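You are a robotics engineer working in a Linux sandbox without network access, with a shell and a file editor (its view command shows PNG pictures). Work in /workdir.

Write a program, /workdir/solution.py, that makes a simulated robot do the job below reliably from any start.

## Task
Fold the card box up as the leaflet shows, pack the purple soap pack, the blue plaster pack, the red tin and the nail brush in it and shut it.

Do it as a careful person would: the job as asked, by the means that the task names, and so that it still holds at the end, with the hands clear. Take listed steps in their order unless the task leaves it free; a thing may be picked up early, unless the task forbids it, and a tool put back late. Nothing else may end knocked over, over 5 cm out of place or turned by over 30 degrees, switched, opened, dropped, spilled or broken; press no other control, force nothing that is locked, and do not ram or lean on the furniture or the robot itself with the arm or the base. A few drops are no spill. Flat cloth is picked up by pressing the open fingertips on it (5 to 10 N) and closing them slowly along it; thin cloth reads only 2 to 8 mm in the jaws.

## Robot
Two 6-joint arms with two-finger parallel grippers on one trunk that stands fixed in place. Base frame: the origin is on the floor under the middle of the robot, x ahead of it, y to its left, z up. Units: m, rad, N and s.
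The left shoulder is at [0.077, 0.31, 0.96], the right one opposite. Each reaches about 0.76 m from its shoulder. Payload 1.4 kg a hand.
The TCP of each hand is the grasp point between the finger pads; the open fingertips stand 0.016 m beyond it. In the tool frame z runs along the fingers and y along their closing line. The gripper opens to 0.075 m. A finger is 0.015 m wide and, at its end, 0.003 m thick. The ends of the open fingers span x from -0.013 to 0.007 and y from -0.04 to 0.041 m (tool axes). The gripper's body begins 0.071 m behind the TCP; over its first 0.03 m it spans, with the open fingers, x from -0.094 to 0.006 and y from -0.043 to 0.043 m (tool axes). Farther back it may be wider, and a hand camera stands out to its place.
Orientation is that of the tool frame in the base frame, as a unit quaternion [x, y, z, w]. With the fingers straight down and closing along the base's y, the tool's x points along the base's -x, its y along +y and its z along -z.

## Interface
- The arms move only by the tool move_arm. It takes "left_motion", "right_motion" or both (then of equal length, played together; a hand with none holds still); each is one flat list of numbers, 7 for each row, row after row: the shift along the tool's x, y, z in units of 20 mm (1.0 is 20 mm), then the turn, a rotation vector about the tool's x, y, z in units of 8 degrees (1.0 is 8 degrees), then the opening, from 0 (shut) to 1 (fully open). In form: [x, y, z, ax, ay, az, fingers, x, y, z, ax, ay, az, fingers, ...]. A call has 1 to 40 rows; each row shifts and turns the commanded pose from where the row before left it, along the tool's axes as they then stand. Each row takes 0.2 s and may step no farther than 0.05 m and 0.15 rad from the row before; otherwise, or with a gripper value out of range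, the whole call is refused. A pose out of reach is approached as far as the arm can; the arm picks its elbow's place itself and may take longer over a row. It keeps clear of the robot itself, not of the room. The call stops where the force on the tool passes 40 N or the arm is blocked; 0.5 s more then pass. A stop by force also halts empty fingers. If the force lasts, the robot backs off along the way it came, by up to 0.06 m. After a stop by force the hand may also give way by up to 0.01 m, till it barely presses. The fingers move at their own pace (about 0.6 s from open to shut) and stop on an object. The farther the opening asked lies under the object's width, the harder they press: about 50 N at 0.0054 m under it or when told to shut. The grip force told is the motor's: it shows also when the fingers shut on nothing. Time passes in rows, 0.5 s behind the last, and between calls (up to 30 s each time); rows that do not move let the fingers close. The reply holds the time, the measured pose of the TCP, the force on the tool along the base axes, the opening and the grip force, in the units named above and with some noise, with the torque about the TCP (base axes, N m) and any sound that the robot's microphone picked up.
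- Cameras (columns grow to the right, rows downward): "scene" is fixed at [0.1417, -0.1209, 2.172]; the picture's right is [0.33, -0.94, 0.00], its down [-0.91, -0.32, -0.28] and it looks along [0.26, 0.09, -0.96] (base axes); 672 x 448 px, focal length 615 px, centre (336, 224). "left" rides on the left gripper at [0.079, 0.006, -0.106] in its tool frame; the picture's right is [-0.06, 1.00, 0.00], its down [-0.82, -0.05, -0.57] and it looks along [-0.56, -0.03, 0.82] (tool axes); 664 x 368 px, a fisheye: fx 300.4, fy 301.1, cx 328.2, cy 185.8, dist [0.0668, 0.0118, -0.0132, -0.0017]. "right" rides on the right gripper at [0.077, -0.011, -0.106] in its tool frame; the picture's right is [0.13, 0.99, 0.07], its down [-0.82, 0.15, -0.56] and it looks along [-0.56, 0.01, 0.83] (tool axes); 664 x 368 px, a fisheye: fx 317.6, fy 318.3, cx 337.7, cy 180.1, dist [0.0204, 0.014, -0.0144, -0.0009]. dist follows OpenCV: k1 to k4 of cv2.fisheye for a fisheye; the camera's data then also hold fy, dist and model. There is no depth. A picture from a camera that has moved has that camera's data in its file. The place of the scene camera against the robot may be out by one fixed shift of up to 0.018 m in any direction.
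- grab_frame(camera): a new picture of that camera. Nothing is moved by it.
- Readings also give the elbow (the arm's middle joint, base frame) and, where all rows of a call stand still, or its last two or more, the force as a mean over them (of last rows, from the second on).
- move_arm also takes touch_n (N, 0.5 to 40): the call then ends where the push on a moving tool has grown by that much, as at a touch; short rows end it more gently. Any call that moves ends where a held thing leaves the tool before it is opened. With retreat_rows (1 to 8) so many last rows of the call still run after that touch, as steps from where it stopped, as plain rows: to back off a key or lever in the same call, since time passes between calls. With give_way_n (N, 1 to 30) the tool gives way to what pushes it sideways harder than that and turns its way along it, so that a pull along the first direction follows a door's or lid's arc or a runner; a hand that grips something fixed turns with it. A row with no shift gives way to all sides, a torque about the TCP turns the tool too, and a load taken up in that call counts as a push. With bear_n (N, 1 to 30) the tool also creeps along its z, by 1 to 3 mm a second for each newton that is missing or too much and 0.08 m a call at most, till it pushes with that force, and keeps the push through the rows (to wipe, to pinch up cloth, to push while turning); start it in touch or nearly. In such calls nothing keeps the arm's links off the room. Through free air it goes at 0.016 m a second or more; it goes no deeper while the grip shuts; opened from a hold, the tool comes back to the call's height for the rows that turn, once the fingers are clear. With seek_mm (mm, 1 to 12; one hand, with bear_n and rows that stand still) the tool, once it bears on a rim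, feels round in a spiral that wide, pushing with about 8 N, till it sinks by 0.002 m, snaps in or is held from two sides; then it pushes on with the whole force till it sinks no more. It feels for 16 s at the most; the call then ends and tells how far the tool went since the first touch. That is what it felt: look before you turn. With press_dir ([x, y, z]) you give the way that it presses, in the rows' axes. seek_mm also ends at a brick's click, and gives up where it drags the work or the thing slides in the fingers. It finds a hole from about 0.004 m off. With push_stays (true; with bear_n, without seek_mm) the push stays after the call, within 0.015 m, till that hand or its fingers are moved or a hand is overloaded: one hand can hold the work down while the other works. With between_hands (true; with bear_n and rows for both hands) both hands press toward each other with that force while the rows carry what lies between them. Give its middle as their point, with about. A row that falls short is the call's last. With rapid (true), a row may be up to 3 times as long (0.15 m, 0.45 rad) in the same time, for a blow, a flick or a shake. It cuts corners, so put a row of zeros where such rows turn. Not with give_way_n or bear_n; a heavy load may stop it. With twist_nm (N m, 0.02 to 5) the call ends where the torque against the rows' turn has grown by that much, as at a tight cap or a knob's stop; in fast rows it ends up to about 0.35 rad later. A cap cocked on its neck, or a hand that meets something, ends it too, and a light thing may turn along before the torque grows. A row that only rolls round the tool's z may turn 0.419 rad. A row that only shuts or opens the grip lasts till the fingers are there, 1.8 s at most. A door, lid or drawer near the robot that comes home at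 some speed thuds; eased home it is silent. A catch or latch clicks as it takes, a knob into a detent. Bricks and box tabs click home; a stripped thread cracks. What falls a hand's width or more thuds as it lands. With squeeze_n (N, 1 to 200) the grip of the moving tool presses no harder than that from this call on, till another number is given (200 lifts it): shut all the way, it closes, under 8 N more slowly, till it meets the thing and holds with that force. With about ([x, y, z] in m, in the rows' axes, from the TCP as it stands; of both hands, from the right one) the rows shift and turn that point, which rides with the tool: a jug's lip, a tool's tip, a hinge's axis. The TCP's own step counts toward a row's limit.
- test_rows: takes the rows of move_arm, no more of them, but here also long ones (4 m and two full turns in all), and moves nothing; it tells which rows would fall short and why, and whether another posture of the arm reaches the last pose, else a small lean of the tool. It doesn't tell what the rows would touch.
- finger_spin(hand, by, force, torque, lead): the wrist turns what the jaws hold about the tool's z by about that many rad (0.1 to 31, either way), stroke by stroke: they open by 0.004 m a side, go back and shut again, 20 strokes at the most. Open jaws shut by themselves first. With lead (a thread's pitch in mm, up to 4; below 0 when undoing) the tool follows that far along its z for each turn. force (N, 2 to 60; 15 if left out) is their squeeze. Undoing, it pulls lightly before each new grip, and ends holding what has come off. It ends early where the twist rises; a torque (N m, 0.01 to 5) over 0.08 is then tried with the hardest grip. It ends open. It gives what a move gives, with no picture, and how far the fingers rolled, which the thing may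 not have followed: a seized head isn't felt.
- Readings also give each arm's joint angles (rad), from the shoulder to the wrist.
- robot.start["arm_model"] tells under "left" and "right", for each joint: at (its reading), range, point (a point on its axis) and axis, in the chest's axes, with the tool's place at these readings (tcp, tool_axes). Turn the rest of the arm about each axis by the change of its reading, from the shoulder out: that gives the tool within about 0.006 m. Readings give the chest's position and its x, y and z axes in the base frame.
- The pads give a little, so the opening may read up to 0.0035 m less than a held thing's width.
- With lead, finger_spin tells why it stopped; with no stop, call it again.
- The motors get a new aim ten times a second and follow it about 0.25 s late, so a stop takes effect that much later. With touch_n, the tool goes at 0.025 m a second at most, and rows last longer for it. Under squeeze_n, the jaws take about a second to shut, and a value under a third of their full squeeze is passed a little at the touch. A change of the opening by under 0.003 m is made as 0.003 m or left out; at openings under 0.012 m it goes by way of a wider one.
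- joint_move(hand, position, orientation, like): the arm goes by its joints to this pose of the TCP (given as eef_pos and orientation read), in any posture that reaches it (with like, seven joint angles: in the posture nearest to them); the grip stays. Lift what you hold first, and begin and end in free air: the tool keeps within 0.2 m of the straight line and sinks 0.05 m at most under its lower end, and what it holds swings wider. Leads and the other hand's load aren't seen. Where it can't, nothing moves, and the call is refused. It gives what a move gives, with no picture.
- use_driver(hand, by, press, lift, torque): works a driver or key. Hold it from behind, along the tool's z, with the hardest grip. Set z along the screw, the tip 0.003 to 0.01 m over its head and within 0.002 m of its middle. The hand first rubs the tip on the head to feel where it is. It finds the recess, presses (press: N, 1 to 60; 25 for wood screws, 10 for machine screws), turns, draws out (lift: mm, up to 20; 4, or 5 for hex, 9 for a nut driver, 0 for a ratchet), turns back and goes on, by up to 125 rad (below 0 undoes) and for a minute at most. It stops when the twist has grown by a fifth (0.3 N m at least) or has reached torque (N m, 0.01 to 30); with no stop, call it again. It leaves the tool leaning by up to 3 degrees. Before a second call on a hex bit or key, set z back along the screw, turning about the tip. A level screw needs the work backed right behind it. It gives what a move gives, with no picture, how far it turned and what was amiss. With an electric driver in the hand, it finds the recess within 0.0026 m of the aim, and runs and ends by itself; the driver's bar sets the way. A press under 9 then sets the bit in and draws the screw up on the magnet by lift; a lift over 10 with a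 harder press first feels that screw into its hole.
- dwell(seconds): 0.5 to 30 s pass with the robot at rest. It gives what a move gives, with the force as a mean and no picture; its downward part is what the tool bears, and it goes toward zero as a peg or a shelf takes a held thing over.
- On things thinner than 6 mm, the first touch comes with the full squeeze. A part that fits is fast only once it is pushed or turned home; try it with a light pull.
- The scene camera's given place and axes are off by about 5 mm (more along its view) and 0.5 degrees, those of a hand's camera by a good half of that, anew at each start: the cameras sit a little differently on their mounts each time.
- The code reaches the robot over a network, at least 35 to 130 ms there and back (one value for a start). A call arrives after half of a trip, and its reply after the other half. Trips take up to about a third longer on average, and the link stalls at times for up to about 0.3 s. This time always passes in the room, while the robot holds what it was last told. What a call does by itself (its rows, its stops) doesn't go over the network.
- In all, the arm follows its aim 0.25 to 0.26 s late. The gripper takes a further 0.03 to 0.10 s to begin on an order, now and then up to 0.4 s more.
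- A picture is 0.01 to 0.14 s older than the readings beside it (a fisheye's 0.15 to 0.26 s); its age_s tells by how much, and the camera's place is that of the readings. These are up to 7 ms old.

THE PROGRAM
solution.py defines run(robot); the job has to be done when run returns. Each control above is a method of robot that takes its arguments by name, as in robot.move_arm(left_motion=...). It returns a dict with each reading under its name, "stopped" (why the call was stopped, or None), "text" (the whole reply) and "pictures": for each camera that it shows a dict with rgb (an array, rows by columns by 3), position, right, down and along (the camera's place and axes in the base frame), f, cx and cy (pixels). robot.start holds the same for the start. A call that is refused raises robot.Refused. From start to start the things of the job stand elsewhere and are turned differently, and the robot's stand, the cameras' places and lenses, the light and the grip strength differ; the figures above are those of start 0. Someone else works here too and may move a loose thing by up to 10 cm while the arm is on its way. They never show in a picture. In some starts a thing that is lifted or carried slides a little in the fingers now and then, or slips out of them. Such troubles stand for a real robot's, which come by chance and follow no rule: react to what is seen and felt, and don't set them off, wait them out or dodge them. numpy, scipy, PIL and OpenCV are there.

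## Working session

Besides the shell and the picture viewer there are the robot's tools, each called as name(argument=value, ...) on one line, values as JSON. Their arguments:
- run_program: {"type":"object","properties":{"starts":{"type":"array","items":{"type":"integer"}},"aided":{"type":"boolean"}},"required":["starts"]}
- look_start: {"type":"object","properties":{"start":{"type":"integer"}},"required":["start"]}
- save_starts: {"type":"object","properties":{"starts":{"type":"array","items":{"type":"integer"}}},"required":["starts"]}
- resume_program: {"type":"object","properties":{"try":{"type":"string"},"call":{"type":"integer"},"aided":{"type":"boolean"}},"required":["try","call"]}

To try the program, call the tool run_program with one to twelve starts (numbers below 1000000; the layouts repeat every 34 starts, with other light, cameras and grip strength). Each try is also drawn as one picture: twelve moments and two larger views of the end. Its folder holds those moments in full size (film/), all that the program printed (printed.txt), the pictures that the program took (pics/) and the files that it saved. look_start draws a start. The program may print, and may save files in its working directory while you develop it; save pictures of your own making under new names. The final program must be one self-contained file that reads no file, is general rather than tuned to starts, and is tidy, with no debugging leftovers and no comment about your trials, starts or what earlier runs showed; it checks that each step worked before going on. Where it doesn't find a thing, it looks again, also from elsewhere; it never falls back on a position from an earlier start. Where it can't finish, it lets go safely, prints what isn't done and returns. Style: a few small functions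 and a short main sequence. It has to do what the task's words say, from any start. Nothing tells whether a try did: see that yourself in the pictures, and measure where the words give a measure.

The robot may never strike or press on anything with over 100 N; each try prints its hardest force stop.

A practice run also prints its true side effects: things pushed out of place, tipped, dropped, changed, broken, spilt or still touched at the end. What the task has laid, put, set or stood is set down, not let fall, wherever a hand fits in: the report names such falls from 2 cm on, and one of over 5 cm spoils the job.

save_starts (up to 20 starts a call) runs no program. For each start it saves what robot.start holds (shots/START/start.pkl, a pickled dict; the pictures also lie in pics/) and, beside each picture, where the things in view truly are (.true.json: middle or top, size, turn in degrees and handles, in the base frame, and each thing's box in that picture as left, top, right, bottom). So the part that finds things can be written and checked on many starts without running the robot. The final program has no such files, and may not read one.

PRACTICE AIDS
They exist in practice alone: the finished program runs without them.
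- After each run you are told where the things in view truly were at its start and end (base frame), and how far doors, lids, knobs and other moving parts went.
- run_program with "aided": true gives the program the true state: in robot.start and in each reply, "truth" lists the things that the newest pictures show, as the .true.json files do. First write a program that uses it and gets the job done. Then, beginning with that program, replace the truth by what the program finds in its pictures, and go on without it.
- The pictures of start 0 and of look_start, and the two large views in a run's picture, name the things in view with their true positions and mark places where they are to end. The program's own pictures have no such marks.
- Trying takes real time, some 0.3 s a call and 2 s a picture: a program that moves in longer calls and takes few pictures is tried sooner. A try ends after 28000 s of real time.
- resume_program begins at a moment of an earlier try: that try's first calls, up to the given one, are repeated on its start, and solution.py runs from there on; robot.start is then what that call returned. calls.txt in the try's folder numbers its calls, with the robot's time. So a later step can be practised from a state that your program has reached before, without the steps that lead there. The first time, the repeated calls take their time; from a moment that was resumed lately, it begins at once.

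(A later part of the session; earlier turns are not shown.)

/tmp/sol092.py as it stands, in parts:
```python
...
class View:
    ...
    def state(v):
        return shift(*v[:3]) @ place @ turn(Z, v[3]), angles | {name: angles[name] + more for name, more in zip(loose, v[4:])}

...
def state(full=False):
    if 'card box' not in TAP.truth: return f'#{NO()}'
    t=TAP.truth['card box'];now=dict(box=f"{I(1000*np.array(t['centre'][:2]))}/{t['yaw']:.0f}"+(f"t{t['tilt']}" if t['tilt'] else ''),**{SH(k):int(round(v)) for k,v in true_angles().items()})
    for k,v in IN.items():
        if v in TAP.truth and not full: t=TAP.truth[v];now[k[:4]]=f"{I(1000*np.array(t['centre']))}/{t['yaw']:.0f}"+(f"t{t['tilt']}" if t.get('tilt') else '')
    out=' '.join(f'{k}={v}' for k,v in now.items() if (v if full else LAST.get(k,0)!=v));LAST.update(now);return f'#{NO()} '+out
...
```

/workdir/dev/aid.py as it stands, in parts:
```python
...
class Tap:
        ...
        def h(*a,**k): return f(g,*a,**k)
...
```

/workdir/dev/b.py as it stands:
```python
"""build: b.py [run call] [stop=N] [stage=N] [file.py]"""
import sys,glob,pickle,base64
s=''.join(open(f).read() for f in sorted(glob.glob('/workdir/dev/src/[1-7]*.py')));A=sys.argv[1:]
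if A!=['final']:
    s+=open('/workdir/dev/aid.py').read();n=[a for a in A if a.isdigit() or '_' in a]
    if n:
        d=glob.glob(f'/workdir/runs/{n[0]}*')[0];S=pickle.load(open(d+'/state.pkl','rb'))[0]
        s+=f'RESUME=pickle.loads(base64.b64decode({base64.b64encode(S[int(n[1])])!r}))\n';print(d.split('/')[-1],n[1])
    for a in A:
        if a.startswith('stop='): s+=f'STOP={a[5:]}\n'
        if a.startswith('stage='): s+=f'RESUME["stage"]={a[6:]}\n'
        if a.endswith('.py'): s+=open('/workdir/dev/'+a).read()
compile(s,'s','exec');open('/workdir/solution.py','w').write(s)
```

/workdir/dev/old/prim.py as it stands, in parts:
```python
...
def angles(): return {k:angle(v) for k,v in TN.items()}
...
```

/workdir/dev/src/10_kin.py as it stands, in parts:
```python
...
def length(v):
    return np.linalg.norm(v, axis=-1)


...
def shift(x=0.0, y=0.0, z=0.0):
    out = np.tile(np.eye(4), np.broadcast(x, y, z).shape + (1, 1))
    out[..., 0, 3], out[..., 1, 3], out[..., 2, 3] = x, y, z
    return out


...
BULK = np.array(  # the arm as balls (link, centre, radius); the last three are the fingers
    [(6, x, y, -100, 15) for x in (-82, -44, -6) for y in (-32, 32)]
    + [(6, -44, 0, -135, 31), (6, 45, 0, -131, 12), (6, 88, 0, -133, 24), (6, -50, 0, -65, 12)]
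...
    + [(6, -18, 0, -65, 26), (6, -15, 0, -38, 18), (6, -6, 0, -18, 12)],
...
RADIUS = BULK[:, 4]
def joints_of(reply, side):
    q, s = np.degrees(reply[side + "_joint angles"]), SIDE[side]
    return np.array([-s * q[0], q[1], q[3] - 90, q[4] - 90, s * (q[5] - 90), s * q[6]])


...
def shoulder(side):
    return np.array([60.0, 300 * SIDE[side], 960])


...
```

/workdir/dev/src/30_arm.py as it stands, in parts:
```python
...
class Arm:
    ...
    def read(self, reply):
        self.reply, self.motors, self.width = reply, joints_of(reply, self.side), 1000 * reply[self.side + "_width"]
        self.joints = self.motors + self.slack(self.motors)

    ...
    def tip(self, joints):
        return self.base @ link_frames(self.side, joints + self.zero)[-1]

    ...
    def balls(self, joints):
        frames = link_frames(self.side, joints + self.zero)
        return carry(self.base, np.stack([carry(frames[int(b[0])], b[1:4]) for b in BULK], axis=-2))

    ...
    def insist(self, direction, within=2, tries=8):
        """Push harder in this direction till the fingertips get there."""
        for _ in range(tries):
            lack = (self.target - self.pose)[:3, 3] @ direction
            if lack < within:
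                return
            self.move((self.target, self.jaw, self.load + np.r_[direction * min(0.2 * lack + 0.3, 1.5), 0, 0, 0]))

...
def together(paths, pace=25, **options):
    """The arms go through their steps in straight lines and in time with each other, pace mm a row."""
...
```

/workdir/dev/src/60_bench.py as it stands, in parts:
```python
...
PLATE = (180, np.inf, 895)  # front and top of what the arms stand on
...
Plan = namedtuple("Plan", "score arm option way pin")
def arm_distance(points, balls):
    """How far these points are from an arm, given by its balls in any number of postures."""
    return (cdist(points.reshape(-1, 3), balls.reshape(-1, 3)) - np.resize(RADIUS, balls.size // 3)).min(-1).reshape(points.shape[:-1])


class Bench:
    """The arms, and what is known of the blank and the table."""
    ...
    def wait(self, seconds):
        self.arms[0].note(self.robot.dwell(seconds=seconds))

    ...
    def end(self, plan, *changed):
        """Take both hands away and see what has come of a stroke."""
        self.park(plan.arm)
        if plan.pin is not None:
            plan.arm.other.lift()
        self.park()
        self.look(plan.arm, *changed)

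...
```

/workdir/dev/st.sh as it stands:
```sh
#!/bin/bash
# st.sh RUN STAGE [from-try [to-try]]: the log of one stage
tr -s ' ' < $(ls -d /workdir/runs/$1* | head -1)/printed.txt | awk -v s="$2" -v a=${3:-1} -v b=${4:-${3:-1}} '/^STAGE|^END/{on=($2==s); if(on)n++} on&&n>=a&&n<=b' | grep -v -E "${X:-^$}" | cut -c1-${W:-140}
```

```bash
cd /workdir/dev; for r in 097_start112 095_start102 092_start115; do X='insist' W=170 ./st.sh $r 23 1 2; done; grep -n "BULK" -A4 src/10_kin.py | head -12
```

```text
STAGE 23 pack tin t1805 #773 box=431,-55/1 fr=90 ri=81 in=98 ba=31 fl=60 s+=89 w+=104 e++=91 e+-=90 s-=89 w-=104 e-+=90 e--=90
 look #778 moved -3,0/-0 z746.4 err -3,1/0.0 1s
 set_down #780 |r -27,-383,32 e0,4,-1 F0,-1,0 w74.9
 set_down #781 |r -27,-383,5 e1,4,-1 F0,-1,0 w74.9
 grip #782 tin=410,-438,755/4 |r -27,-383,4 e1,3,-2 F0,-1,0 w52.5
 set_down #783 tin=485,-13,846/154t1 |r 50,44,97 e0,2,-4 F1,0,-1 w52.5
 set_down #784 box=431,-54/1 e++=83 soap=385,-86,761/-89 plas=467,-80,758/-180 tin=475,-16,759/155t1 |r 46,39,7 e-4,-3,-1 F1,1,-1 w52.5
 grip #785 box=434,-49/1 ba=30 li=-1 soap=387,-81,761/-89 plas=470,-76,758/-180 tin=477,-12,758/155 |r 47,39,5 e-3,-3,-3 F1,1,-1 w61.6
 set_down #786 tin=477,-13,758/155 |r 49,45,68 e-1,3,-6 F1,0,-2 w61.6
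STAGE 23 pack tin t1688 #722 box=440,59/-175 fr=90 ri=82 in=97 ba=33 fl=58 s+=91 w+=104 e++=88 e+-=90 s-=89 w-=104 e-+=91 e--=90
 look #727 moved 2,-1/-0 z747.0 err 1,-1/0.2 1s
 set_down #729 |r -113,418,32 e1,-1,0 F0,0,0 w75.0
 set_down #730 |r -113,418,3 e1,-2,-2 F0,0,0 w75.0
 grip #731 tin=582,-348,748/85 |r -111,418,-2 e3,-1,-7 F0,0,2 w51.2
 set_down #732 tin=391,12,852/150 |r 52,43,102 e2,1,-2 F0,0,1 w51.2
 set_down #733 tin=393,22,767/151t2 |r 47,34,17 e-3,-8,9 F0,0,-4 w51.0
 >> #734 right hand out of reach, approached as far as the arm can: row 1 (row 1: the arm can't take that pose from this posture; short by 0.0 m and 0.052 rad)
 grip #735 box=436,56/-175 li=-1 soap=473,86,752/94 plas=392,79,750/5 tin=393,22,751/150 |r 47,33,18 e0,0,0 F-1,0,-5 w60.2
 set_down #736 box=435,54/-176 soap=472,85,752/94 plas=391,78,750/5 tin=392,21,751/150 |r 55,46,71 e5,4,-3 F3,3,5 w60.2
STAGE 23 pack tin t1622 #684 box=418,-54/4 fr=90 ri=81 in=98 ba=34 fl=59 s+=89 w+=104 e++=89 e+-=90 s-=91 w-=102 e-+=89 e--=90
 look #689 moved 1,0/-0 z734.2 err -1,1/0.1 2s
 set_down #691 |l 124,501,32 e-4,1,0 F0,-1,3 w75.0
 set_down #692 |l 123,501,3 e-5,1,-1 F0,-1,3 w75.0
 grip #693 |l 124,501,3 e-5,1,-1 F0,-1,3 w52.2
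 set_down #694 tin=459,-9,849/-72t1 |l 44,42,111 e-6,0,-4 F0,1,3 w52.2
 set_down #695 ba=33 li=-1 soap=371,-82,746/94 tin=454,-6,747/-72t2 |l 40,45,8 e-10,3,0 F1,0,1 w52.2
 grip #696 box=422,-54/3 soap=373,-81,746/92 plas=451,-74,746/-177 tin=457,-7,746/-73 |l 40,46,10 e-10,4,1 F1,0,1 w61.2
 set_down #697 |l 45,43,71 e-5,1,-3 F0,1,2 w61.2
96:BULK = np.array(  # the arm as balls (link, centre, radius); the last three are the fingers
97-    [(6, x, y, -100, 15) for x in (-82, -44, -6) for y in (-32, 32)]
98-    + [(6, -44, 0, -135, 31), (6, 45, 0, -131, 12), (6, 88, 0, -133, 24), (6, -50, 0, -65, 12)]
99-    + [(4, 0, 0, -5, 34), (3, 69, 0, -76, 36), (3, 52, 0, -38, 32), (3, 5, 0, 0, 50), (2, 0, 0, 0, 46), (2, 40, 0, 55, 53)]
100-    + [(2, x, 0, 60, 39) for x in (200, 150, 100)] + [(2, 24, y, 46, 39) for y in (-43, 43)] + [(1, 0, 0, z, 42) for z in (200, 140)]
--
104:RADIUS = BULK[:, 4]
105-
106-
107-def joints_of(reply, side):
108-    q, s = np.degrees(reply[side + "_joint angles"]), SIDE[side]
```

```bash
cd /workdir/dev; cat > /tmp/ed.py <<'E'
import sys,re,glob
sys.path.insert(0,'/workdir/dev'); from rep import rep
rep('75','(-32, 46, 0)','(-33, 50, 0)','(33, -28, 0)','(32, -27, 0)','(-44, -25, 90)','(-44, -18, 90)')
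rep('78','''def tuck_flap(bench):''','''def bear_down(bench, arm):
    """Hold the lid down till its crease has set. Gives the angle by which it is felt to stand open."""
    arm.insist(-Z, 1)
    bench.wait(30)
    bench.angles |= {"back": 88, "lid": 92, "flap": 88}
    return max(arm.lag[2] / 2, 0)


def tuck_flap(bench):''','''    arm.insist(-Z, 1)
    bench.wait(30)
    bench.angles |= {"back": 88, "lid": 92, "flap": 88}
    together(''','''    ajar = bear_down(bench, arm)
    together(''','''    bench.end(plan, "lid")
''','''    bench.end(plan, "lid")
    bench.angles["lid"] -= ajar
''','''    idle.other.insist(-Z, 1)
    bench.wait(30)
    bench.angles |= {"lid": 92, "flap": 88}
    bench.end(Plan(0, idle, None, None, pin), "lid")
''','''    ajar = bear_down(bench, idle.other)
    bench.end(Plan(0, idle, None, None, pin), "lid")
    bench.angles["lid"] -= ajar
''','length((arm.pose - arm.target)[:3, 3]) > 14','length(arm.lag) > 14','(arm.pose - arm.target)[2, 3] > 14','arm.lag[2] > 14')
rep('72','(arm.pose - arm.target)[2, 3] > -15','arm.lag[2] > -15')
rep('70','shift(z=(arm.pose - arm.target)[2, 3])','shift(z=arm.lag[2])')
rep('30','''    def camera(self, view):''','''    @property
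    def lag(self):
        return (self.pose - self.target)[:3, 3]

    def camera(self, view):''','lack = (self.target - self.pose)[:3, 3] @ direction','lack = -self.lag @ direction')
E
./py /tmp/ed.py; wc -l /tmp/dry.txt; grep -c . /tmp/dry.txt; grep -E "FAIL|CRASH" /tmp/dry.txt | cut -c1-300; ./py b.py; ./py dry.py 5 | cut -c1-200
```

```text
34 /tmp/dry.txt
34
5 69s [raise s->380,60/178] (soap) (plas) [tip_o s+>460,30/170] [fold_ e-+>420,60/170] [fold_ e+->380,60/178] [tip_o front>420,60/162] !room lock_ inner 51 -0 -0 !room lock_ inner -0 -0 49 [tip_o back
```

run_program(starts=[121,122,123,125,127,153], aided=true)

```text
start 121: the program ran to its end; ended at 1877 s after 794 calls; force stops 0; side effects: none; picture: runs/098_start121/film.png
truly, at the start (base frame, m): card box middle [0.325, -0.075, 0.75], turned -8.0 degrees; purple soap pack middle [0.627, -0.396, 0.76], turned -156.0 degrees; card box inside top [0.326, -0.073, 0.752], turned -8.0 degrees; blue plaster pack middle [0.447, 0.342, 0.759], turned -40.0 degrees; red tin middle [0.314, -0.331, 0.758], turned -60.0 degrees; nail brush middle [0.364, 0.328, 0.759], turned 92.0 degrees; card box front wall middle [0.31, -0.181, 0.75], turned to -0.0 degrees (shut 90.0, open 0.0); card box wall top middle [0.306, -0.21, 0.75], turned to -0.0 degrees (shut 90.0, open 0.0); card box inner wall middle [0.302, -0.238, 0.75], turned to -0.0 degrees (shut 90.0, open 0.0); card box left front ear middle [0.189, -0.164, 0.75], turned to -0.0 degrees (shut 90.0, open 0.0); card box left side middle [0.205, -0.058, 0.75], turned to 0.0 degrees (shut 90.0, open 0.0); card box left back ear middle [0.22, 0.048, 0.75], turned to 0.0 degrees (shut 90.0, open 0.0); card box left lid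 wing middle [0.245, 0.151, 0.75], turned to 0.0 degrees (shut 90.0, open 0.0); card box right front ear middle [0.431, -0.199, 0.75], turned to -0.0 degrees (shut 90.0, open 0.0); card box right side middle [0.446, -0.092, 0.75], turned to 0.0 degrees (shut 90.0, open 0.0); card box back wall middle [0.341, 0.031, 0.75], turned to -0.0 degrees (shut 90.0, open 0.0)
truly, at the end (base frame, m): card box wall top middle [0.422, -0.159, 0.802], turned to 80.5 degrees (shut 90.0, open 0.0); card box front wall middle [0.422, -0.163, 0.776], turned to 89.5 degrees (shut 90.0, open 0.0); card box inner wall middle [0.422, -0.156, 0.777], turned to 98.6 degrees (shut 90.0, open 0.0)
truly, parts that move: card box front wall turns from 90 (shut) to 0 (open) degrees: -0 at the start, -0 to 89.9 on the way, 89.5 at the end; card box wall top turns from 90 (shut) to 0 (open) degrees: -0 at the start, -0 to 97.1 on the way, 80.5 at the end; card box inner wall turns from 90 (shut) to 0 (open) degrees: -0 at the start, -0 to 109 on the way, 98.6 at the end; card box left front ear turns from 90 (shut) to 0 (open) degrees: -0 at the start, -27.9 to 145.5 on the way, 89.6 at the end; card box left side turns from 90 (shut) to 0 (open) degrees: 0 at the start, 0 to 146.7 on the way, 91.2 at the end; card box left back ear turns from 90 (shut) to 0 (open) degrees: 0 at the start, -27.9 to 157.5 on the way, 90.8 at the end; card box left lid wing turns from 90 (shut) to 0 (open) degrees: 0 at the start, 0 to 155.2 on the way, 92.8 at the end; card box right front ear turns from 90 (shut) to 0 (open) degrees: -0 at the start, -7.1 to 143.1 on the way, 89.6 at the end

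start 122: the program ran to its end; ended at 1767 s after 751 calls; force stops 0; side effects: none; picture: runs/098_start122/film.png
truly, at the start (base frame, m): card box middle [0.394, -0.087, 0.735], turned -5.0 degrees; purple soap pack middle [0.582, 0.311, 0.744], turned -35.0 degrees; card box inside top [0.394, -0.085, 0.736], turned -5.0 degrees; blue plaster pack middle [0.374, -0.417, 0.743], turned 160.0 degrees; red tin middle [0.357, 0.355, 0.744], turned -2.0 degrees; nail brush middle [0.444, -0.497, 0.744], turned -8.0 degrees; card box front wall middle [0.384, -0.194, 0.735], turned to -0.0 degrees (shut 90.0, open 0.0); card box wall top middle [0.381, -0.222, 0.735], turned to -0.0 degrees (shut 90.0, open 0.0); card box inner wall middle [0.378, -0.251, 0.735], turned to -0.0 degrees (shut 90.0, open 0.0); card box right front ear middle [0.505, -0.205, 0.735], turned to -0.0 degrees (shut 90.0, open 0.0); card box left front ear middle [0.262, -0.182, 0.735], turned to -0.0 degrees (shut 90.0, open 0.0); card box right side middle [0.516, -0.098, 0.735], turned to 0.0 degrees (shut 90.0, open 0.0); card box left side middle [0.272, -0.075, 0.735], turned to -0.0 degrees (shut 90.0, open 0.0); card box back wall middle [0.404, 0.02, 0.735], turned to -0.0 degrees (shut 90.0, open 0.0); card box right back ear middle [0.525, 0.008, 0.735], turned to 0.0 degrees (shut 90.0, open 0.0); card box left back ear middle [0.283, 0.031, 0.735], turned to 0.0 degrees (shut 90.0, open 0.0)
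truly, at the end (base frame, m): card box inside top [0.447, -0.055, 0.736], turned 14.0 degrees; card box wall top middle [0.466, -0.133, 0.786], turned to 82.4 degrees (shut 90.0, open 0.0)
truly, parts that move: card box front wall turns from 90 (shut) to 0 (open) degrees: -0 at the start, -0 to 90.3 on the way, 89.5 at the end; card box wall top turns from 90 (shut) to 0 (open) degrees: -0 at the start, -0 to 92.2 on the way, 82.4 at the end; card box inner wall turns from 90 (shut) to 0 (open) degrees: -0 at the start, -0.1 to 107.4 on the way, 96.7 at the end; card box right front ear turns from 90 (shut) to 0 (open) degrees: -0 at the start, -6.7 to 139.3 on the way, 89.6 at the end; card box left front ear turns from 90 (shut) to 0 (open) degrees: -0 at the start, -27.9 to 144.8 on the way, 89.6 at the end; card box right side turns from 90 (shut) to 0 (open) degrees: 0 at the start, 0 to 139.3 on the way, 88.8 at the end; card box left side turns from 90 (shut) to 0 (open) degrees: -0 at the start, -0 to 146.8 on the way, 91.3 at the end; card box back wall turns from 90 (shut) to 0 (open) degrees: -0 at the start, -1.7 to 90.5 on the way, 87.7 at the end

start 123: the program ran to its end; ended at 2158 s after 899 calls; force stops 0; side effects: none; picture: runs/098_start123/film.png
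truly, at the start (base frame, m): card box middle [0.384, -0.207, 0.738], turned 26.0 degrees; purple soap pack middle [0.503, -0.506, 0.748], turned -80.0 degrees; card box inside top [0.383, -0.206, 0.74], turned 26.0 degrees; blue plaster pack middle [0.403, 0.216, 0.747], turned 63.0 degrees; red tin middle [0.334, -0.467, 0.747], turned 102.0 degrees; nail brush middle [0.603, 0.111, 0.749], turned -116.0 degrees; card box left front ear middle [0.32, -0.357, 0.738], turned to -0.0 degrees (shut 90.0, open 0.0); card box left side middle [0.273, -0.26, 0.738], turned to 0.0 degrees (shut 90.0, open 0.0); card box front wall middle [0.43, -0.304, 0.738], turned to -0.0 degrees (shut 90.0, open 0.0); card box wall top middle [0.442, -0.33, 0.738], turned to -0.0 degrees (shut 90.0, open 0.0); card box inner wall middle [0.455, -0.356, 0.738], turned to -0.0 degrees (shut 90.0, open 0.0); card box left back ear middle [0.228, -0.163, 0.738], turned to 0.0 degrees (shut 90.0, open 0.0); card box back wall middle [0.337, -0.11, 0.738], turned to -0.0 degrees (shut 90.0, open 0.0); card box right front ear middle [0.54, -0.252, 0.738], turned to -0.0 degrees (shut 90.0, open 0.0); card box right side middle [0.494, -0.155, 0.738], turned to 0.0 degrees (shut 90.0, open 0.0); card box left lid wing middle [0.191, -0.064, 0.738], turned to 0.0 degrees (shut 90.0, open 0.0)
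truly, at the end (base frame, m): card box middle [0.432, -0.065, 0.738], turned 19.0 degrees; card box inside top [0.431, -0.063, 0.74], turned 19.0 degrees; card box wall top middle [0.457, -0.139, 0.79], turned to 81.6 degrees (shut 90.0, open 0.0); card box front wall middle [0.458, -0.142, 0.764], turned to 89.5 degrees (shut 90.0, open 0.0); card box inner wall middle [0.456, -0.136, 0.765], turned to 97.5 degrees (shut 90.0, open 0.0)
truly, parts that move: card box left front ear turns from 90 (shut) to 0 (open) degrees: -0 at the start, -25.9 to 143.2 on the way, 89.6 at the end; card box left side turns from 90 (shut) to 0 (open) degrees: 0 at the start, 0 to 147 on the way, 90.3 at the end; card box front wall turns from 90 (shut) to 0 (open) degrees: -0 at the start, -0 to 90.2 on the way, 89.5 at the end; card box wall top turns from 90 (shut) to 0 (open) degrees: -0 at the start, -0 to 87.8 on the way, 81.6 at the end; card box inner wall turns from 90 (shut) to 0 (open) degrees: -0 at the start, -0 to 109.2 on the way, 97.5 at the end; card box left back ear turns from 90 (shut) to 0 (open) degrees: 0 at the start, -26.2 to 147.1 on the way, 89.5 at the end; card box back wall turns from 90 (shut) to 0 (open) degrees: -0 at the start, -1.9 to 90.5 on the way, 87.8 at the end; card box right front ear turns from 90 (shut) to 0 (open) degrees: -0 at the start, -6.7 to 145.8 on the way, 89.6 at the end

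start 125: the program ran to its end; ended at 1917 s after 826 calls; force stops 0; side effects: none; picture: runs/098_start125/film.png
truly, at the start (base frame, m): card box middle [0.364, -0.043, 0.742], turned -42.0 degrees; purple soap pack middle [0.631, -0.402, 0.752], turned -116.0 degrees; card box inside top [0.365, -0.041, 0.743], turned -42.0 degrees; blue plaster pack middle [0.373, -0.419, 0.75], turned -138.0 degrees; red tin middle [0.716, 0.259, 0.75], turned 158.0 degrees; nail brush middle [0.325, 0.267, 0.751], turned -11.0 degrees; card box left back ear middle [0.343, 0.118, 0.742], turned to 0.0 degrees (shut 90.0, open 0.0); card box left side middle [0.272, 0.039, 0.742], turned to 0.0 degrees (shut 90.0, open 0.0); card box left lid wing middle [0.421, 0.19, 0.742], turned to 0.0 degrees (shut 90.0, open 0.0); card box back wall middle [0.435, 0.038, 0.742], turned to -0.0 degrees (shut 90.0, open 0.0); card box left front ear middle [0.201, -0.042, 0.742], turned to -0.0 degrees (shut 90.0, open 0.0); card box lid middle [0.503, 0.114, 0.742], turned to 0.0 degrees (shut 90.0, open 0.0); card box front wall middle [0.292, -0.123, 0.742], turned to -0.0 degrees (shut 90.0, open 0.0); card box wall top middle [0.273, -0.144, 0.742], turned to -0.0 degrees (shut 90.0, open 0.0); card box lid flap middle [0.567, 0.187, 0.742], turned to 0.0 degrees (shut 90.0, open 0.0); card box right back ear middle [0.526, -0.044, 0.742], turned to 0.0 degrees (shut 90.0, open 0.0)
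truly, at the end (base frame, m): card box inside top [0.408, -0.072, 0.743], turned 0.0 degrees; card box wall top middle [0.408, -0.152, 0.793], turned to 82.6 degrees (shut 90.0, open 0.0); card box front wall middle [0.408, -0.156, 0.767], turned to 89.5 degrees (shut 90.0, open 0.0); card box inner wall middle [0.408, -0.149, 0.769], turned to 96.6 degrees (shut 90.0, open 0.0)
truly, parts that move: card box left back ear turns from 90 (shut) to 0 (open) degrees: 0 at the start, -23.2 to 153.3 on the way, 90 at the end; card box left side turns from 90 (shut) to 0 (open) degrees: 0 at the start, 0 to 146 on the way, 91.4 at the end; card box left lid wing turns from 90 (shut) to 0 (open) degrees: 0 at the start, 0 to 157.2 on the way, 94.1 at the end; card box back wall turns from 90 (shut) to 0 (open) degrees: -0 at the start, -1.7 to 90.5 on the way, 87.7 at the end; card box left front ear turns from 90 (shut) to 0 (open) degrees: -0 at the start, -22.9 to 149.7 on the way, 89.6 at the end; card box lid turns from 90 (shut) to 0 (open) degrees: 0 at the start, -1.1 to 94.7 on the way, 94.7 at the end; card box front wall turns from 90 (shut) to 0 (open) degrees: -0 at the start, -0 to 89.9 on the way, 89.5 at the end; card box wall top turns from 90 (shut) to 0 (open) degrees: -0 at the start, -0 to 100.4 on the way, 82.6 at the end

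start 127: the program ran to its end; ended at 2122 s after 922 calls; force stops 0; side effects: none; picture: runs/098_start127/film.png
truly, at the start (base frame, m): card box middle [0.433, -0.203, 0.737], turned 34.0 degrees; purple soap pack middle [0.292, -0.56, 0.746], turned -116.0 degrees; card box inside top [0.432, -0.202, 0.738], turned 34.0 degrees; blue plaster pack middle [0.332, -0.46, 0.746], turned 178.0 degrees; red tin middle [0.472, 0.105, 0.746], turned 160.0 degrees; nail brush middle [0.568, -0.034, 0.747], turned 169.0 degrees; card box left side middle [0.332, -0.272, 0.737], turned to 0.0 degrees (shut 90.0, open 0.0); card box left front ear middle [0.392, -0.361, 0.737], turned to -0.0 degrees (shut 90.0, open 0.0); card box left back ear middle [0.272, -0.183, 0.737], turned to 0.0 degrees (shut 90.0, open 0.0); card box front wall middle [0.493, -0.292, 0.737], turned to -0.0 degrees (shut 90.0, open 0.0); card box wall top middle [0.51, -0.316, 0.737], turned to -0.0 degrees (shut 90.0, open 0.0); card box inner wall middle [0.525, -0.34, 0.737], turned to -0.0 degrees (shut 90.0, open 0.0); card box lid flap middle [0.262, 0.051, 0.737], turned to 0.0 degrees (shut 90.0, open 0.0); card box back wall middle [0.373, -0.115, 0.737], turned to -0.0 degrees (shut 90.0, open 0.0); card box right lid wing middle [0.407, 0.035, 0.737], turned to 0.0 degrees (shut 90.0, open 0.0); card box left lid wing middle [0.222, -0.09, 0.737], turned to 0.0 degrees (shut 90.0, open 0.0)
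truly, at the end (base frame, m): card box middle [0.456, -0.091, 0.737], turned 2.0 degrees; card box inside top [0.456, -0.089, 0.738], turned 2.0 degrees; card box wall top middle [0.459, -0.169, 0.789], turned to 80.1 degrees (shut 90.0, open 0.0); card box front wall middle [0.46, -0.172, 0.763], turned to 89.5 degrees (shut 90.0, open 0.0); card box inner wall middle [0.459, -0.165, 0.764], turned to 98.9 degrees (shut 90.0, open 0.0)
truly, parts that move: card box left side turns from 90 (shut) to 0 (open) degrees: 0 at the start, 0 to 146.6 on the way, 89.7 at the end; card box left front ear turns from 90 (shut) to 0 (open) degrees: -0 at the start, -27.9 to 145.3 on the way, 89.6 at the end; card box left back ear turns from 90 (shut) to 0 (open) degrees: 0 at the start, -27.9 to 159 on the way, 90 at the end; card box front wall turns from 90 (shut) to 0 (open) degrees: -0 at the start, -0 to 89.9 on the way, 89.5 at the end; card box wall top turns from 90 (shut) to 0 (open) degrees: -0 at the start, -0 to 94.5 on the way, 80.1 at the end; card box inner wall turns from 90 (shut) to 0 (open) degrees: -0 at the start, -0 to 109 on the way, 98.9 at the end; card box lid flap turns from 90 (shut) to 0 (open) degrees: 0 at the start, 0 to 104.7 on the way, 85.1 at the end; card box back wall turns from 90 (shut) to 0 (open) degrees: -0 at the start, -1.7 to 90.5 on the way, 87.8 at the end

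start 153: the program ran to its end; ended at 1935 s after 838 calls; force stops 0; side effects: none; picture: runs/098_start153/film.png
truly, at the start (base frame, m): card box middle [0.479, -0.245, 0.735], turned 16.0 degrees; purple soap pack middle [0.292, -0.458, 0.744], turned 59.0 degrees; card box inside top [0.479, -0.244, 0.736], turned 16.0 degrees; blue plaster pack middle [0.421, 0.318, 0.743], turned -138.0 degrees; red tin middle [0.651, 0.074, 0.743], turned -138.0 degrees; nail brush middle [0.453, -0.594, 0.745], turned -113.0 degrees; card box left side middle [0.362, -0.279, 0.735], turned to 0.0 degrees (shut 90.0, open 0.0); card box left back ear middle [0.333, -0.176, 0.735], turned to 0.0 degrees (shut 90.0, open 0.0); card box left front ear middle [0.391, -0.382, 0.735], turned to -0.0 degrees (shut 90.0, open 0.0); card box left lid wing middle [0.314, -0.071, 0.735], turned to 0.0 degrees (shut 90.0, open 0.0); card box back wall middle [0.45, -0.142, 0.735], turned to -0.0 degrees (shut 90.0, open 0.0); card box front wall middle [0.509, -0.348, 0.735], turned to -0.0 degrees (shut 90.0, open 0.0); card box wall top middle [0.517, -0.376, 0.735], turned to -0.0 degrees (shut 90.0, open 0.0); card box lid middle [0.422, -0.044, 0.735], turned to 0.0 degrees (shut 90.0, open 0.0); card box inner wall middle [0.524, -0.403, 0.735], turned to -0.0 degrees (shut 90.0, open 0.0); card box lid flap middle [0.395, 0.05, 0.735], turned to 0.0 degrees (shut 90.0, open 0.0)
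truly, at the end (base frame, m): card box wall top middle [0.439, -0.127, 0.787], turned to 81.1 degrees (shut 90.0, open 0.0); card box front wall middle [0.439, -0.13, 0.761], turned to 89.5 degrees (shut 90.0, open 0.0)
truly, parts that move: card box left side turns from 90 (shut) to 0 (open) degrees: 0 at the start, 0 to 147.1 on the way, 91.2 at the end; card box left back ear turns from 90 (shut) to 0 (open) degrees: 0 at the start, -29.3 to 152.1 on the way, 90.2 at the end; card box left front ear turns from 90 (shut) to 0 (open) degrees: -0 at the start, -29.3 to 139.5 on the way, 89.6 at the end; card box left lid wing turns from 90 (shut) to 0 (open) degrees: 0 at the start, 0 to 161.4 on the way, 96.3 at the end; card box back wall turns from 90 (shut) to 0 (open) degrees: -0 at the start, -1.7 to 90.5 on the way, 87.7 at the end; card box front wall turns from 90 (shut) to 0 (open) degrees: -0 at the start, -0 to 89.9 on the way, 89.5 at the end; card box wall top turns from 90 (shut) to 0 (open) degrees: -0 at the start, -0 to 101.6 on the way, 81.1 at the end; card box lid turns from 90 (shut) to 0 (open) degrees: 0 at the start, -4.4 to 94.7 on the way, 94.7 at the end
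```

```bash
cd /workdir/dev; ./py sum.py | cut -c1-330; for d in ../runs/098*; do grep -E "^(fold|lock|pack|tuck|press|The box)" $d/printed.txt | cut -c1-120; done
```

```text
== 098_start153
 2#93asa 3#217s [#243 -2,-1/-0.0 s+=83(112) 1s] 4#259 6#290s 7#327 8#351 9#374s 12#412s 13#446 14#462 15#509s 16#541 18#564sT(0,1,3) 19#601 20#630s 21#687s 22#727 23#742 24#755 !no hand can carry the nail brush! [#769 -1,0/0.2 w+=116(104) 8s] AGAIN(pack )#769a 25#799
END t1935 #838 box=425,-49/10 fr=90 ri=81 in=98 ba=88 li=95 fl=85 s+=92 w+=103 e++=90 e+-=90 s-=91 w-=96 e-+=90 e--=90
== 098_start123
 <#29 left hand : row 18 (row 18: would meet the robot's body; short by 0.003 m)> <#29 the left forearm leant on something, up to 6 N> <#30 the left forearm leant on something, up to 6 N> <#31 the left forearm leant on something, up to 6 N> <#33 the left forearm leant on something, up to 6 N> <#47 left hand : row 11 (row 11: wou
END t2158 #898 box=432,-65/19 fr=90 ri=82 in=98 ba=88 li=95 fl=85 s+=89 w+=103 e++=90 e+-=90 s-=90 w-=103 e-+=90 e--=90
== 098_start125
 <#79 right hand : row 8 (row 8: would meet the robot's body; short by 0.023 m)> <#81 right hand : row 4 (row 4: would meet the robot's body; short by 0.011 m)> 2#180a 3#253 [#265 -3,-1/-0.1 s+=83(111) 1s] 4#281 6#312 7#335sa 8#386 9#409s 12#446 13#464 14#480 15#528s 16#560 18#583sT(0,1,3) 19#620 20#651 21#679a !the soap pack is
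END t1916 #826 box=408,-74/0 fr=90 ri=83 in=97 ba=88 li=95 fl=85 s+=89 w+=103 e++=92 e+-=90 s-=91 w-=94 e-+=90 e--=90
== 098_start127
 <#79 right hand : row 9 (row 9: would meet the robot's body; short by 0.006 m)> <#84 right hand : row 1 (row 1: would meet the robot's body; short by 0.007 m)> <#86 right hand : row 1 (row 1: would meet the robot's body; short by 0.013 m)> <#88 right hand : row 2 (row 2: would meet the robot's body; short by 0.011 m)> 2#186aaas
END t2122 #922 box=456,-91/2 fr=90 ri=80 in=99 ba=88 li=95 fl=85 s+=89 w+=103 e++=90 e+-=90 s-=90 w-=97 e-+=90 e--=90
== 098_start121
 2#94a !the tin is not in the hand! AGAIN(raise_side )#130a 3#203sa [#242 -1,1/0.2 s+=84(111) 1s] 4#258 6#290 7#313 8#337 9#360s 12#397 13#415 14#431 15#495s 16#527 18#550s 19#587 20#618s 21#673a 22#712 23#726 24#740 25#754
END t1876 #794 box=419,-81/2 fr=90 ri=80 in=99 ba=88 li=95 fl=85 s+=89 w+=103 e++=91 e+-=90 s-=91 w-=93 e-+=91 e--=90
== 098_start122
 2#93 3#153saa [#205 -2,1/0.1 s+=86(111) 1s] 4#221 6#252s 7#289 8#312 9#335s 12#372 13#390 14#406 15#459s 16#491 18#514sT(1,1,2) 19#551 20#582 21#612 !the soap pack is not in the hand! AGAIN(pack )#641 22#670 23#684 24#698 25#712
END t1766 #751 box=447,-57/14 fr=90 ri=82 in=97 ba=88 li=95 fl=85 s+=89 w+=103 e++=91 e+-=90 s-=91 w-=103 e-+=90 e--=90
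fold ('side', 1): the tin is not in the hand
pack the soap pack: the soap pack is not in the hand
pack the plaster pack: no hand can carry the plaster pack
pack the plaster pack: no hand can carry the plaster pack
pack the soap pack: the soap pack is not in the hand
pack the nail brush: no hand can carry the nail brush
```

```bash
cd /workdir/dev; ./py sum.py | grep -A1 -E "start(123|125|127)" | cut -c320-1500; tr -s ' ' < ../runs/098_start123/printed.txt | awk '/^STAGE/{exit}{print}' | cut -c1-220;  tr -s ' ' < ../runs/098_start125/printed.txt | awk '/^STAGE/{exit}{print}' | cut -c1-220; for r in 121 122 125; do tr -s ' ' < ../runs/098_start$r/printed.txt | grep -B6 -A2 "is not in the hand" | cut -c1-150; done
```

```text
row 11: would meet the robot's body; short by 0.026 m)> <#49 left hand : row 6 (row 6: would meet the robot's body; short by 0.011 m)> <#51 left hand : row 2 (row 2: would meet the robot's body; short by 0.017 m)> <#88 left hand : row 13 (row 13: would meet the robot's body; short by 0.014 m)> <#88 the left forearm leant on something, up to 8 N> <#89 the left forearm leant on something, up to 8 N> <#90 the left forearm leant on something, up to 8 N> <#91 the left forearm leant on something, up to 8 N> <#93 the left forearm leant on something, up to 8 N> 2#150a 3#221sa [#261 -7,-2/-0.2 s+=99(112) 1s] AGAIN(tip_over s-=35)#277s [#282 2,3/0.1 s-=0(35) 1s] [#303 -10,5/-1.0 s+=94(112) s-=0(35) 1s] 4#319 6#350 7#373 8#396sa 9#447s 12#485s 13#519 14#535 15#584s 16#616 18#639s 19#676 20#706 21#736s 22#776 !no hand can carry the plaster pack! AGAIN(pack )#789 AGAIN(pack )#801s 23#828 24#842 25#856


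oap pack is not in the hand! AGAIN(pack )#717 22#745 23#758 24#772 25#786


> 2#186aaas 3#317s [#343 -1,1/-0.1 s+=84(112) 1s] 4#359 6#390s 7#427 8#450 9#473s 12#510 13#528 14#544 15#604s AGAIN(tip_over ba=19)#636s 16#668 18#691sT(0,1,2) 19#728 20#759s 21#816 22#842 23#855 24#869 25#883
 find_flat #1 box=384,-207/26 soap=503,-506,748/-80 plas=403,216,747/63 tin=334,-467,747/102 nail=603,111,749/-116 |l -104,360,265 e0,0,2 F0,0,-1 w75.0
 >> #29 left hand out of reach, approached as far as the arm can: row 18 (row 18: the arm would meet the robot's body; short by 0.003 m and 0.07 rad)
 >> #29 the left forearm leant on something, up to 6 N
 >> #30 the left forearm leant on something, up to 6 N
 >> #31 the left forearm leant on something, up to 6 N
 >> #33 the left forearm leant on something, up to 6 N
 >> #47 left hand out of reach, approached as far as the arm can: row 11 (row 11: the arm would meet the robot's body; short by 0.026 m and 0.105 rad)
 withdraw #48 |l -181,265,227 e0,0,1 F0,0,-1 w75.0
 >> #49 left hand out of reach, approached as far as the arm can: row 6 (row 6: the arm would meet the robot's body; short by 0.011 m and 0.0 rad)
 withdraw #50 |l -186,273,273 e0,0,0 F0,1,2 w75.0
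 >> #51 left hand out of reach, approached as far as the arm can: row 2 (row 2: the arm would meet the robot's body; short by 0.017 m and 0.035 rad)
 >> #88 left hand out of reach, approached as far as the arm can: row 13 (row 13: the arm would meet the robot's body; short by 0.014 m and 0.052 rad)
 >> #88 the left forearm leant on something, up to 8 N
 >> #89 the left forearm leant on something, up to 8 N
 >> #90 the left forearm leant on something, up to 8 N
 >> #91 the left forearm leant on something, up to 8 N
 >> #93 the left forearm leant on something, up to 8 N
SURVEY #150 369,-211/27 edge 215,0/-1 leaflet 648,-207/-5
 find_flat #1 box=364,-43/-42 soap=631,-402,752/-116 plas=373,-419,750/-138 tin=716,259,750/158 nail=325,267,751/-11 |l -104,360,263 e-1,0,0 F0,0,0 w75.0
 >> #79 right hand out of reach, approached as far as the arm can: row 8 (row 8: the arm would meet the robot's body; short by 0.023 m and 0.087 rad)
 withdraw #80 |r -214,-119,209 e0,0,0 F0,0,-1 w75.0
 >> #81 right hand out of reach, approached as far as the arm can: row 4 (row 4: the arm would meet the robot's body; short by 0.011 m and 0.0 rad)
 withdraw #81 |r -215,-120,236 e0,0,0 F-1,-2,7 w75.0
 withdraw #82 |r -215,-120,236 e0,0,0 F0,0,-1 w75.0
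SURVEY #180 350,-45/-42 edge 198,0/-2 leaflet 618,-96/-17
 set_down #116 |r 24,-254,32 e-2,-1,0 F0,0,0 w75.0
 set_down #117 |r 23,-254,6 e-3,-1,0 F0,0,-1 w75.0
 grip #118 tin=313,-332,758/-60 |r 23,-254,5 e-3,-1,-1 F0,0,1 w53.3
 >> #119 stopped in row 5 (right hand): the held thing left the tool; the commanded pose is now the measured one
 set_down #120 tin=310,-344,758/-61 |r 8,-373,23 e1,-1,0 F0,0,-1 w0.0
 set_down #120 |r 8,-373,23 e1,-1,0 F0,0,-1 w0.0
fold ('side', 1): the tin is not in the hand
 withdraw #121 |r 9,-374,23 e1,-1,-1 F0,1,2 w20.1
 withdraw #122 |r 6,-372,106 e-2,0,-2 F0,0,1 w75.0
 press #619 |r -2,0,2 e-2,0,0 F0,0,-2 w3.1
 look #625 moved -6,3/0 z740.4 err -4,4/0.4 2s
 look #630 moved 3,-4/-0 z740.9 err -2,-1/0.3 2s
 set_down #632 soap=548,479,744/2 |l 156,547,27 e-5,1,-3 F0,0,2 w75.1
 set_down #633 |l 158,546,2 e-3,0,-2 F0,0,1 w75.1
 grip #634 |l 159,546,2 e-2,1,-2 F0,0,1 w0.0
pack the soap pack: the soap pack is not in the hand
 withdraw #635 |l 156,546,-1 e-3,0,-3 F0,0,1 w20.0
 withdraw #636 |l 139,548,82 e2,-2,-1 F-1,0,1 w74.5
 set_down #703 |r 142,-324,30 e-5,-2,-4 F1,0,0 w74.8
 set_down #704 |r 144,-323,5 e-3,-1,-1 F0,0,2 w74.8
 grip #705 soap=552,-394,752/-164 |r 143,-323,2 e-4,-1,-4 F0,0,3 w47.3
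 >> #706 stopped in row 7 (right hand): the held thing left the tool; the commanded pose is now the measured one
 set_down #707 soap=547,-390,752/-164 |r -43,-16,79 e1,0,0 F0,0,0 w0.0
 set_down #707 |r -43,-16,79 e1,0,0 F0,0,0 w0.0
pack the soap pack: the soap pack is not in the hand
 withdraw #708 |r -44,-17,78 e-1,-1,0 F0,0,0 w19.9
 withdraw #709 |r -43,-38,158 e0,1,-1 F0,0,2 w75.0
```

```bash
cd /workdir/dev; sed -n 72,142p src/10_kin.py
```

```text
    points = np.asarray(points, float)
    origin = frame[..., :3, 3] if points.ndim == 1 else frame[..., None, :3, 3]
    return points @ np.swapaxes(frame[..., :3, :3], -1, -2) + origin


def blend(a, b, share):
    step = inverse(a) @ b
    return a @ nudge(share * step[:3, 3], share * turn_of(step))


def between(a, b, count=5):
    return np.array([blend(a, b, share) for share in np.linspace(0, 1, count)])


# ---------------------------------------------------------------- arm geometry

SIDE = {"left": 1, "right": -1}
LINKS = [((0, 0, 0), Z), ((20, 0, 0), Y), ((0, 0, 264), Y), ((245, 0, 60), Y), ((0, 0, -74), X), ((0, 0, 0), Z)]
LOW = np.array([-148.0, -88, -88, -178, -88, -118])
HIGH = np.array([148.0, 118, 85, -1, 88, 118])
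TIP = shift(z=16)  # the fingertips' frame in the tool frame
FLANGE = shift(-44, 0, -166.3) @ DOWN @ TIP
LENS = (82, 0, -124)  # about where the hand's camera is
JAW = 75.0
BULK = np.array(  # the arm as balls (link, centre, radius); the last three are the fingers
    [(6, x, y, -100, 15) for x in (-82, -44, -6) for y in (-32, 32)]
    + [(6, -44, 0, -135, 31), (6, 45, 0, -131, 12), (6, 88, 0, -133, 24), (6, -50, 0, -65, 12)]
    + [(4, 0, 0, -5, 34), (3, 69, 0, -76, 36), (3, 52, 0, -38, 32), (3, 5, 0, 0, 50), (2, 0, 0, 0, 46), (2, 40, 0, 55, 53)]
    + [(2, x, 0, 60, 39) for x in (200, 150, 100)] + [(2, 24, y, 46, 39) for y in (-43, 43)] + [(1, 0, 0, z, 42) for z in (200, 140)]
    + [(6, -18, 0, -65, 26), (6, -15, 0, -38, 18), (6, -6, 0, -18, 12)],
    float,
)
RADIUS = BULK[:, 4]


def joints_of(reply, side):
    q, s = np.degrees(reply[side + "_joint angles"]), SIDE[side]
    return np.array([-s * q[0], q[1], q[3] - 90, q[4] - 90, s * (q[5] - 90), s * q[6]])


def tip_of(reply, side):
    twist = Rotation.from_quat(reply[side + "_orientation"]).as_rotvec(degrees=True)
    return nudge(1000 * np.array(reply[side + "_eef_pos"]), twist) @ TIP


def shoulder(side):
    return np.array([60.0, 300 * SIDE[side], 960])


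def link_frames(side, joints):
    """The frames of the six joints and, last, of the fingertips."""
    frame, out = shift(*shoulder(side)), []
    for k, (offset, axis) in enumerate(LINKS):
        frame = frame @ shift(*offset) @ turn(axis, joints[..., k])
        out.append(frame)
    return out + [frame @ FLANGE]


def solve_joints(side, tips):
    """Joint angles for fingertip poses; the arm is stretched toward those out of reach."""
    flange = tips @ inverse(FLANGE)
    x, y, z = np.moveaxis(flange[..., :3, 3] - shoulder(side), -1, 0)
    m = turn(Z, -atan(y, x)) @ flange
    pitch = atan(m[..., 0, 2], m[..., 2, 2])
    out, up = np.hypot(x, y) - 20 + 74 * sin(pitch), z + 74 * cos(pitch)
    span, upper, fore = np.hypot(out, up), 264, np.hypot(245, 60)
    bend = np.degrees(np.arccos(np.clip((span**2 - upper**2 - fore**2) / (2 * upper * fore), -1, 1)))
    lift = atan(out, up) - atan(fore * sin(bend), upper + fore * cos(bend))
    elbow = bend - atan(245, 60)
    sway, roll = -atan(m[..., 1, 2], length(m[..., 1, :2])), atan(m[..., 1, 0], m[..., 1, 1])
    return np.stack([atan(y, x), lift, elbow, pitch - lift - elbow, sway, roll], axis=-1)
```

```bash
cd /workdir/dev; cat > /tmp/sv.py <<'E'
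exec(open('/workdir/dev/off.py').read())
for run,ks,side in (('123',(26,29,44,47,85,88),'left'),('125',(76,79),'right'),('127',(76,79,84),'right')):
    L=pickle.load(open(f'/workdir/runs/098_start{run}/log.pkl','rb'));S=pickle.loads(next(iter(pickle.load(open(f'/workdir/runs/098_start{run}/state.pkl','rb'))[0].values())))
    A=Bench(type('R',(),dict(start=L[0]['r']))).arms[side=='right'];a=S['arms'][side=='right'];print(run,'zero',a['zero'],'base',(a['base']@shift(*shoulder(side)))[:3,3]-shoulder(side))
    for k in ks:
        j=joints_of(L[k]['r'],side);B=A.balls(j);g=length(np.maximum(B-PLATE,0))-RADIUS;h=length((B-shoulder(side))[:,:2])-70+np.maximum(B[:,2]-1060,200*(BULK[:,0]==1))-RADIUS;o=length((B-shoulder(A.other.side))[:,:2])-130-RADIUS
        ob=arm_distance(B,A.other.balls(joints_of(L[k]['r'],A.other.side)))-RADIUS
        print(' ',k,j.round(),'tip',A.tip(j)[:3,3].round(),'plate %d %.0f'%(g.argmin(),g.min()),'own %d %.0f'%(h.argmin(),h.min()),'other %.0f %.0f'%(o.min(),ob.min()),'cam',B[8].round(),'wrist',B[13].round())
E
./py /tmp/sv.py; tr -s ' ' < ../runs/098_start122/printed.txt | grep -n "soap=" | cut -c1-140 | head -8
```

```text
123 zero [ 1.1  0.1 -0.1 -2.4  0.4 -1. ] base [-34.7 -13.5   1.2]
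  26 [-72.   6.  12. -40.  -1.  18.] tip [150. -43. 948.] plate 25 60 own 14 96 other 89 176 cam [  89.   71. 1042.] wrist [ 152.    8. 1203.]
  29 [-94.  10.  17. -42.  35. -10.] tip [145. -31. 937.] plate 25 45 own 14 110 other 41 141 cam [  91.   87. 1030.] wrist [  36.  -15. 1162.]
  44 [-53.  37. -27. -31.  -2.  95.] tip [ 339. -149.  948.] plate 22 134 own 14 174 other 76 161 cam [ 247. -167. 1077.] wrist [ 324.  -48. 1187.]
  47 [-83.   8.   5. -19.  17.  94.] tip [113. -37. 967.] plate 25 78 own 14 102 other 57 151 cam [  -9.  -47. 1069.] wrist [  99.  -11. 1226.]
  85 [-47.   2.  31. -73.  25. -12.] tip [384.  73. 933.] plate 8 85 own 14 78 other 246 322 cam [254. 155. 975.] wrist [ 244.  100. 1144.]
  88 [-97.  -7.  42. -54.  53.  15.] tip [167.  42. 932.] plate 25 38 own 8 50 other 127 228 cam [ 60. 156. 964.] wrist [  32.   75. 1130.]
125 zero [-0.2 -0.1  0.5 -5.   0.6 -0.1] base [-31.4  -2.4   0.7]
  76 [  61.   20.   -1.  -38.  -21. -103.] tip [306.  87. 943.] plate 8 118 own 14 143 other 52 150 cam [ 188.  139. 1037.] wrist [ 240.   21. 1186.]
  79 [  84.    1.   17.  -21.  -28. -105.] tip [140.  -8. 950.] plate 25 61 own 14 72 other 90 188 cam [   5.   25. 1028.] wrist [  90.  -21. 1204.]
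127 zero [ 0.3  0.2  0.1 -1.1 -0.9 -1.2] base [-19.1   5.   -2.8]
  76 [  45.   16.    1.  -16.  -20. -103.] tip [327. -69. 942.] plate 8 136 own 14 130 other 173 268 cam [ 253.   36. 1037.] wrist [ 308.  -56. 1202.]
  79 [  82.   -9.   31.  -40.  -22. -105.] tip [130.  11. 941.] plate 25 52 own 14 68 other 124 222 cam [   2.   21. 1036.] wrist [  91.  -71. 1186.]
  84 [  82.   -9.   31.  -40.  -21. -105.] tip [130.  13. 943.] plate 25 53 own 14 68 other 124 222 cam [   3.   23. 1038.] wrist [  91.  -71. 1186.]
1: find_flat #1 box=394,-87/-5 soap=582,311,744/-35 plas=374,-417,743/160 tin=357,355,744/-2 nail=444,-497,744/-8 |l -103,362,262 e0,2,0 F0,
37: grip #162 soap=583,311,744/-35 |l 141,415,0 e-5,1,-6 F-1,0,6 w49.7
38: set_down #163 soap=477,507,761/3 |l 15,595,18 e-5,-3,-5 F0,0,3 w49.7
39: set_down #164 soap=475,506,744/3 |l 12,593,0 e-8,-4,-5 F0,0,3 w49.7
305: set_down #632 soap=548,479,744/2 |l 156,547,27 e-5,1,-3 F0,0,2 w75.1
316: grip #665 soap=548,482,744/3 |l 221,505,2 e-4,2,-3 F-1,0,2 w49.7
317: set_down #667 soap=404,-89,814/-77t1 |l -46,-16,72 e-2,4,-7 F0,0,2 w49.7
318: set_down #668 soap=402,-87,747/-77t1 |l -48,-13,5 e-4,7,-4 F1,-1,-1 w49.7
```

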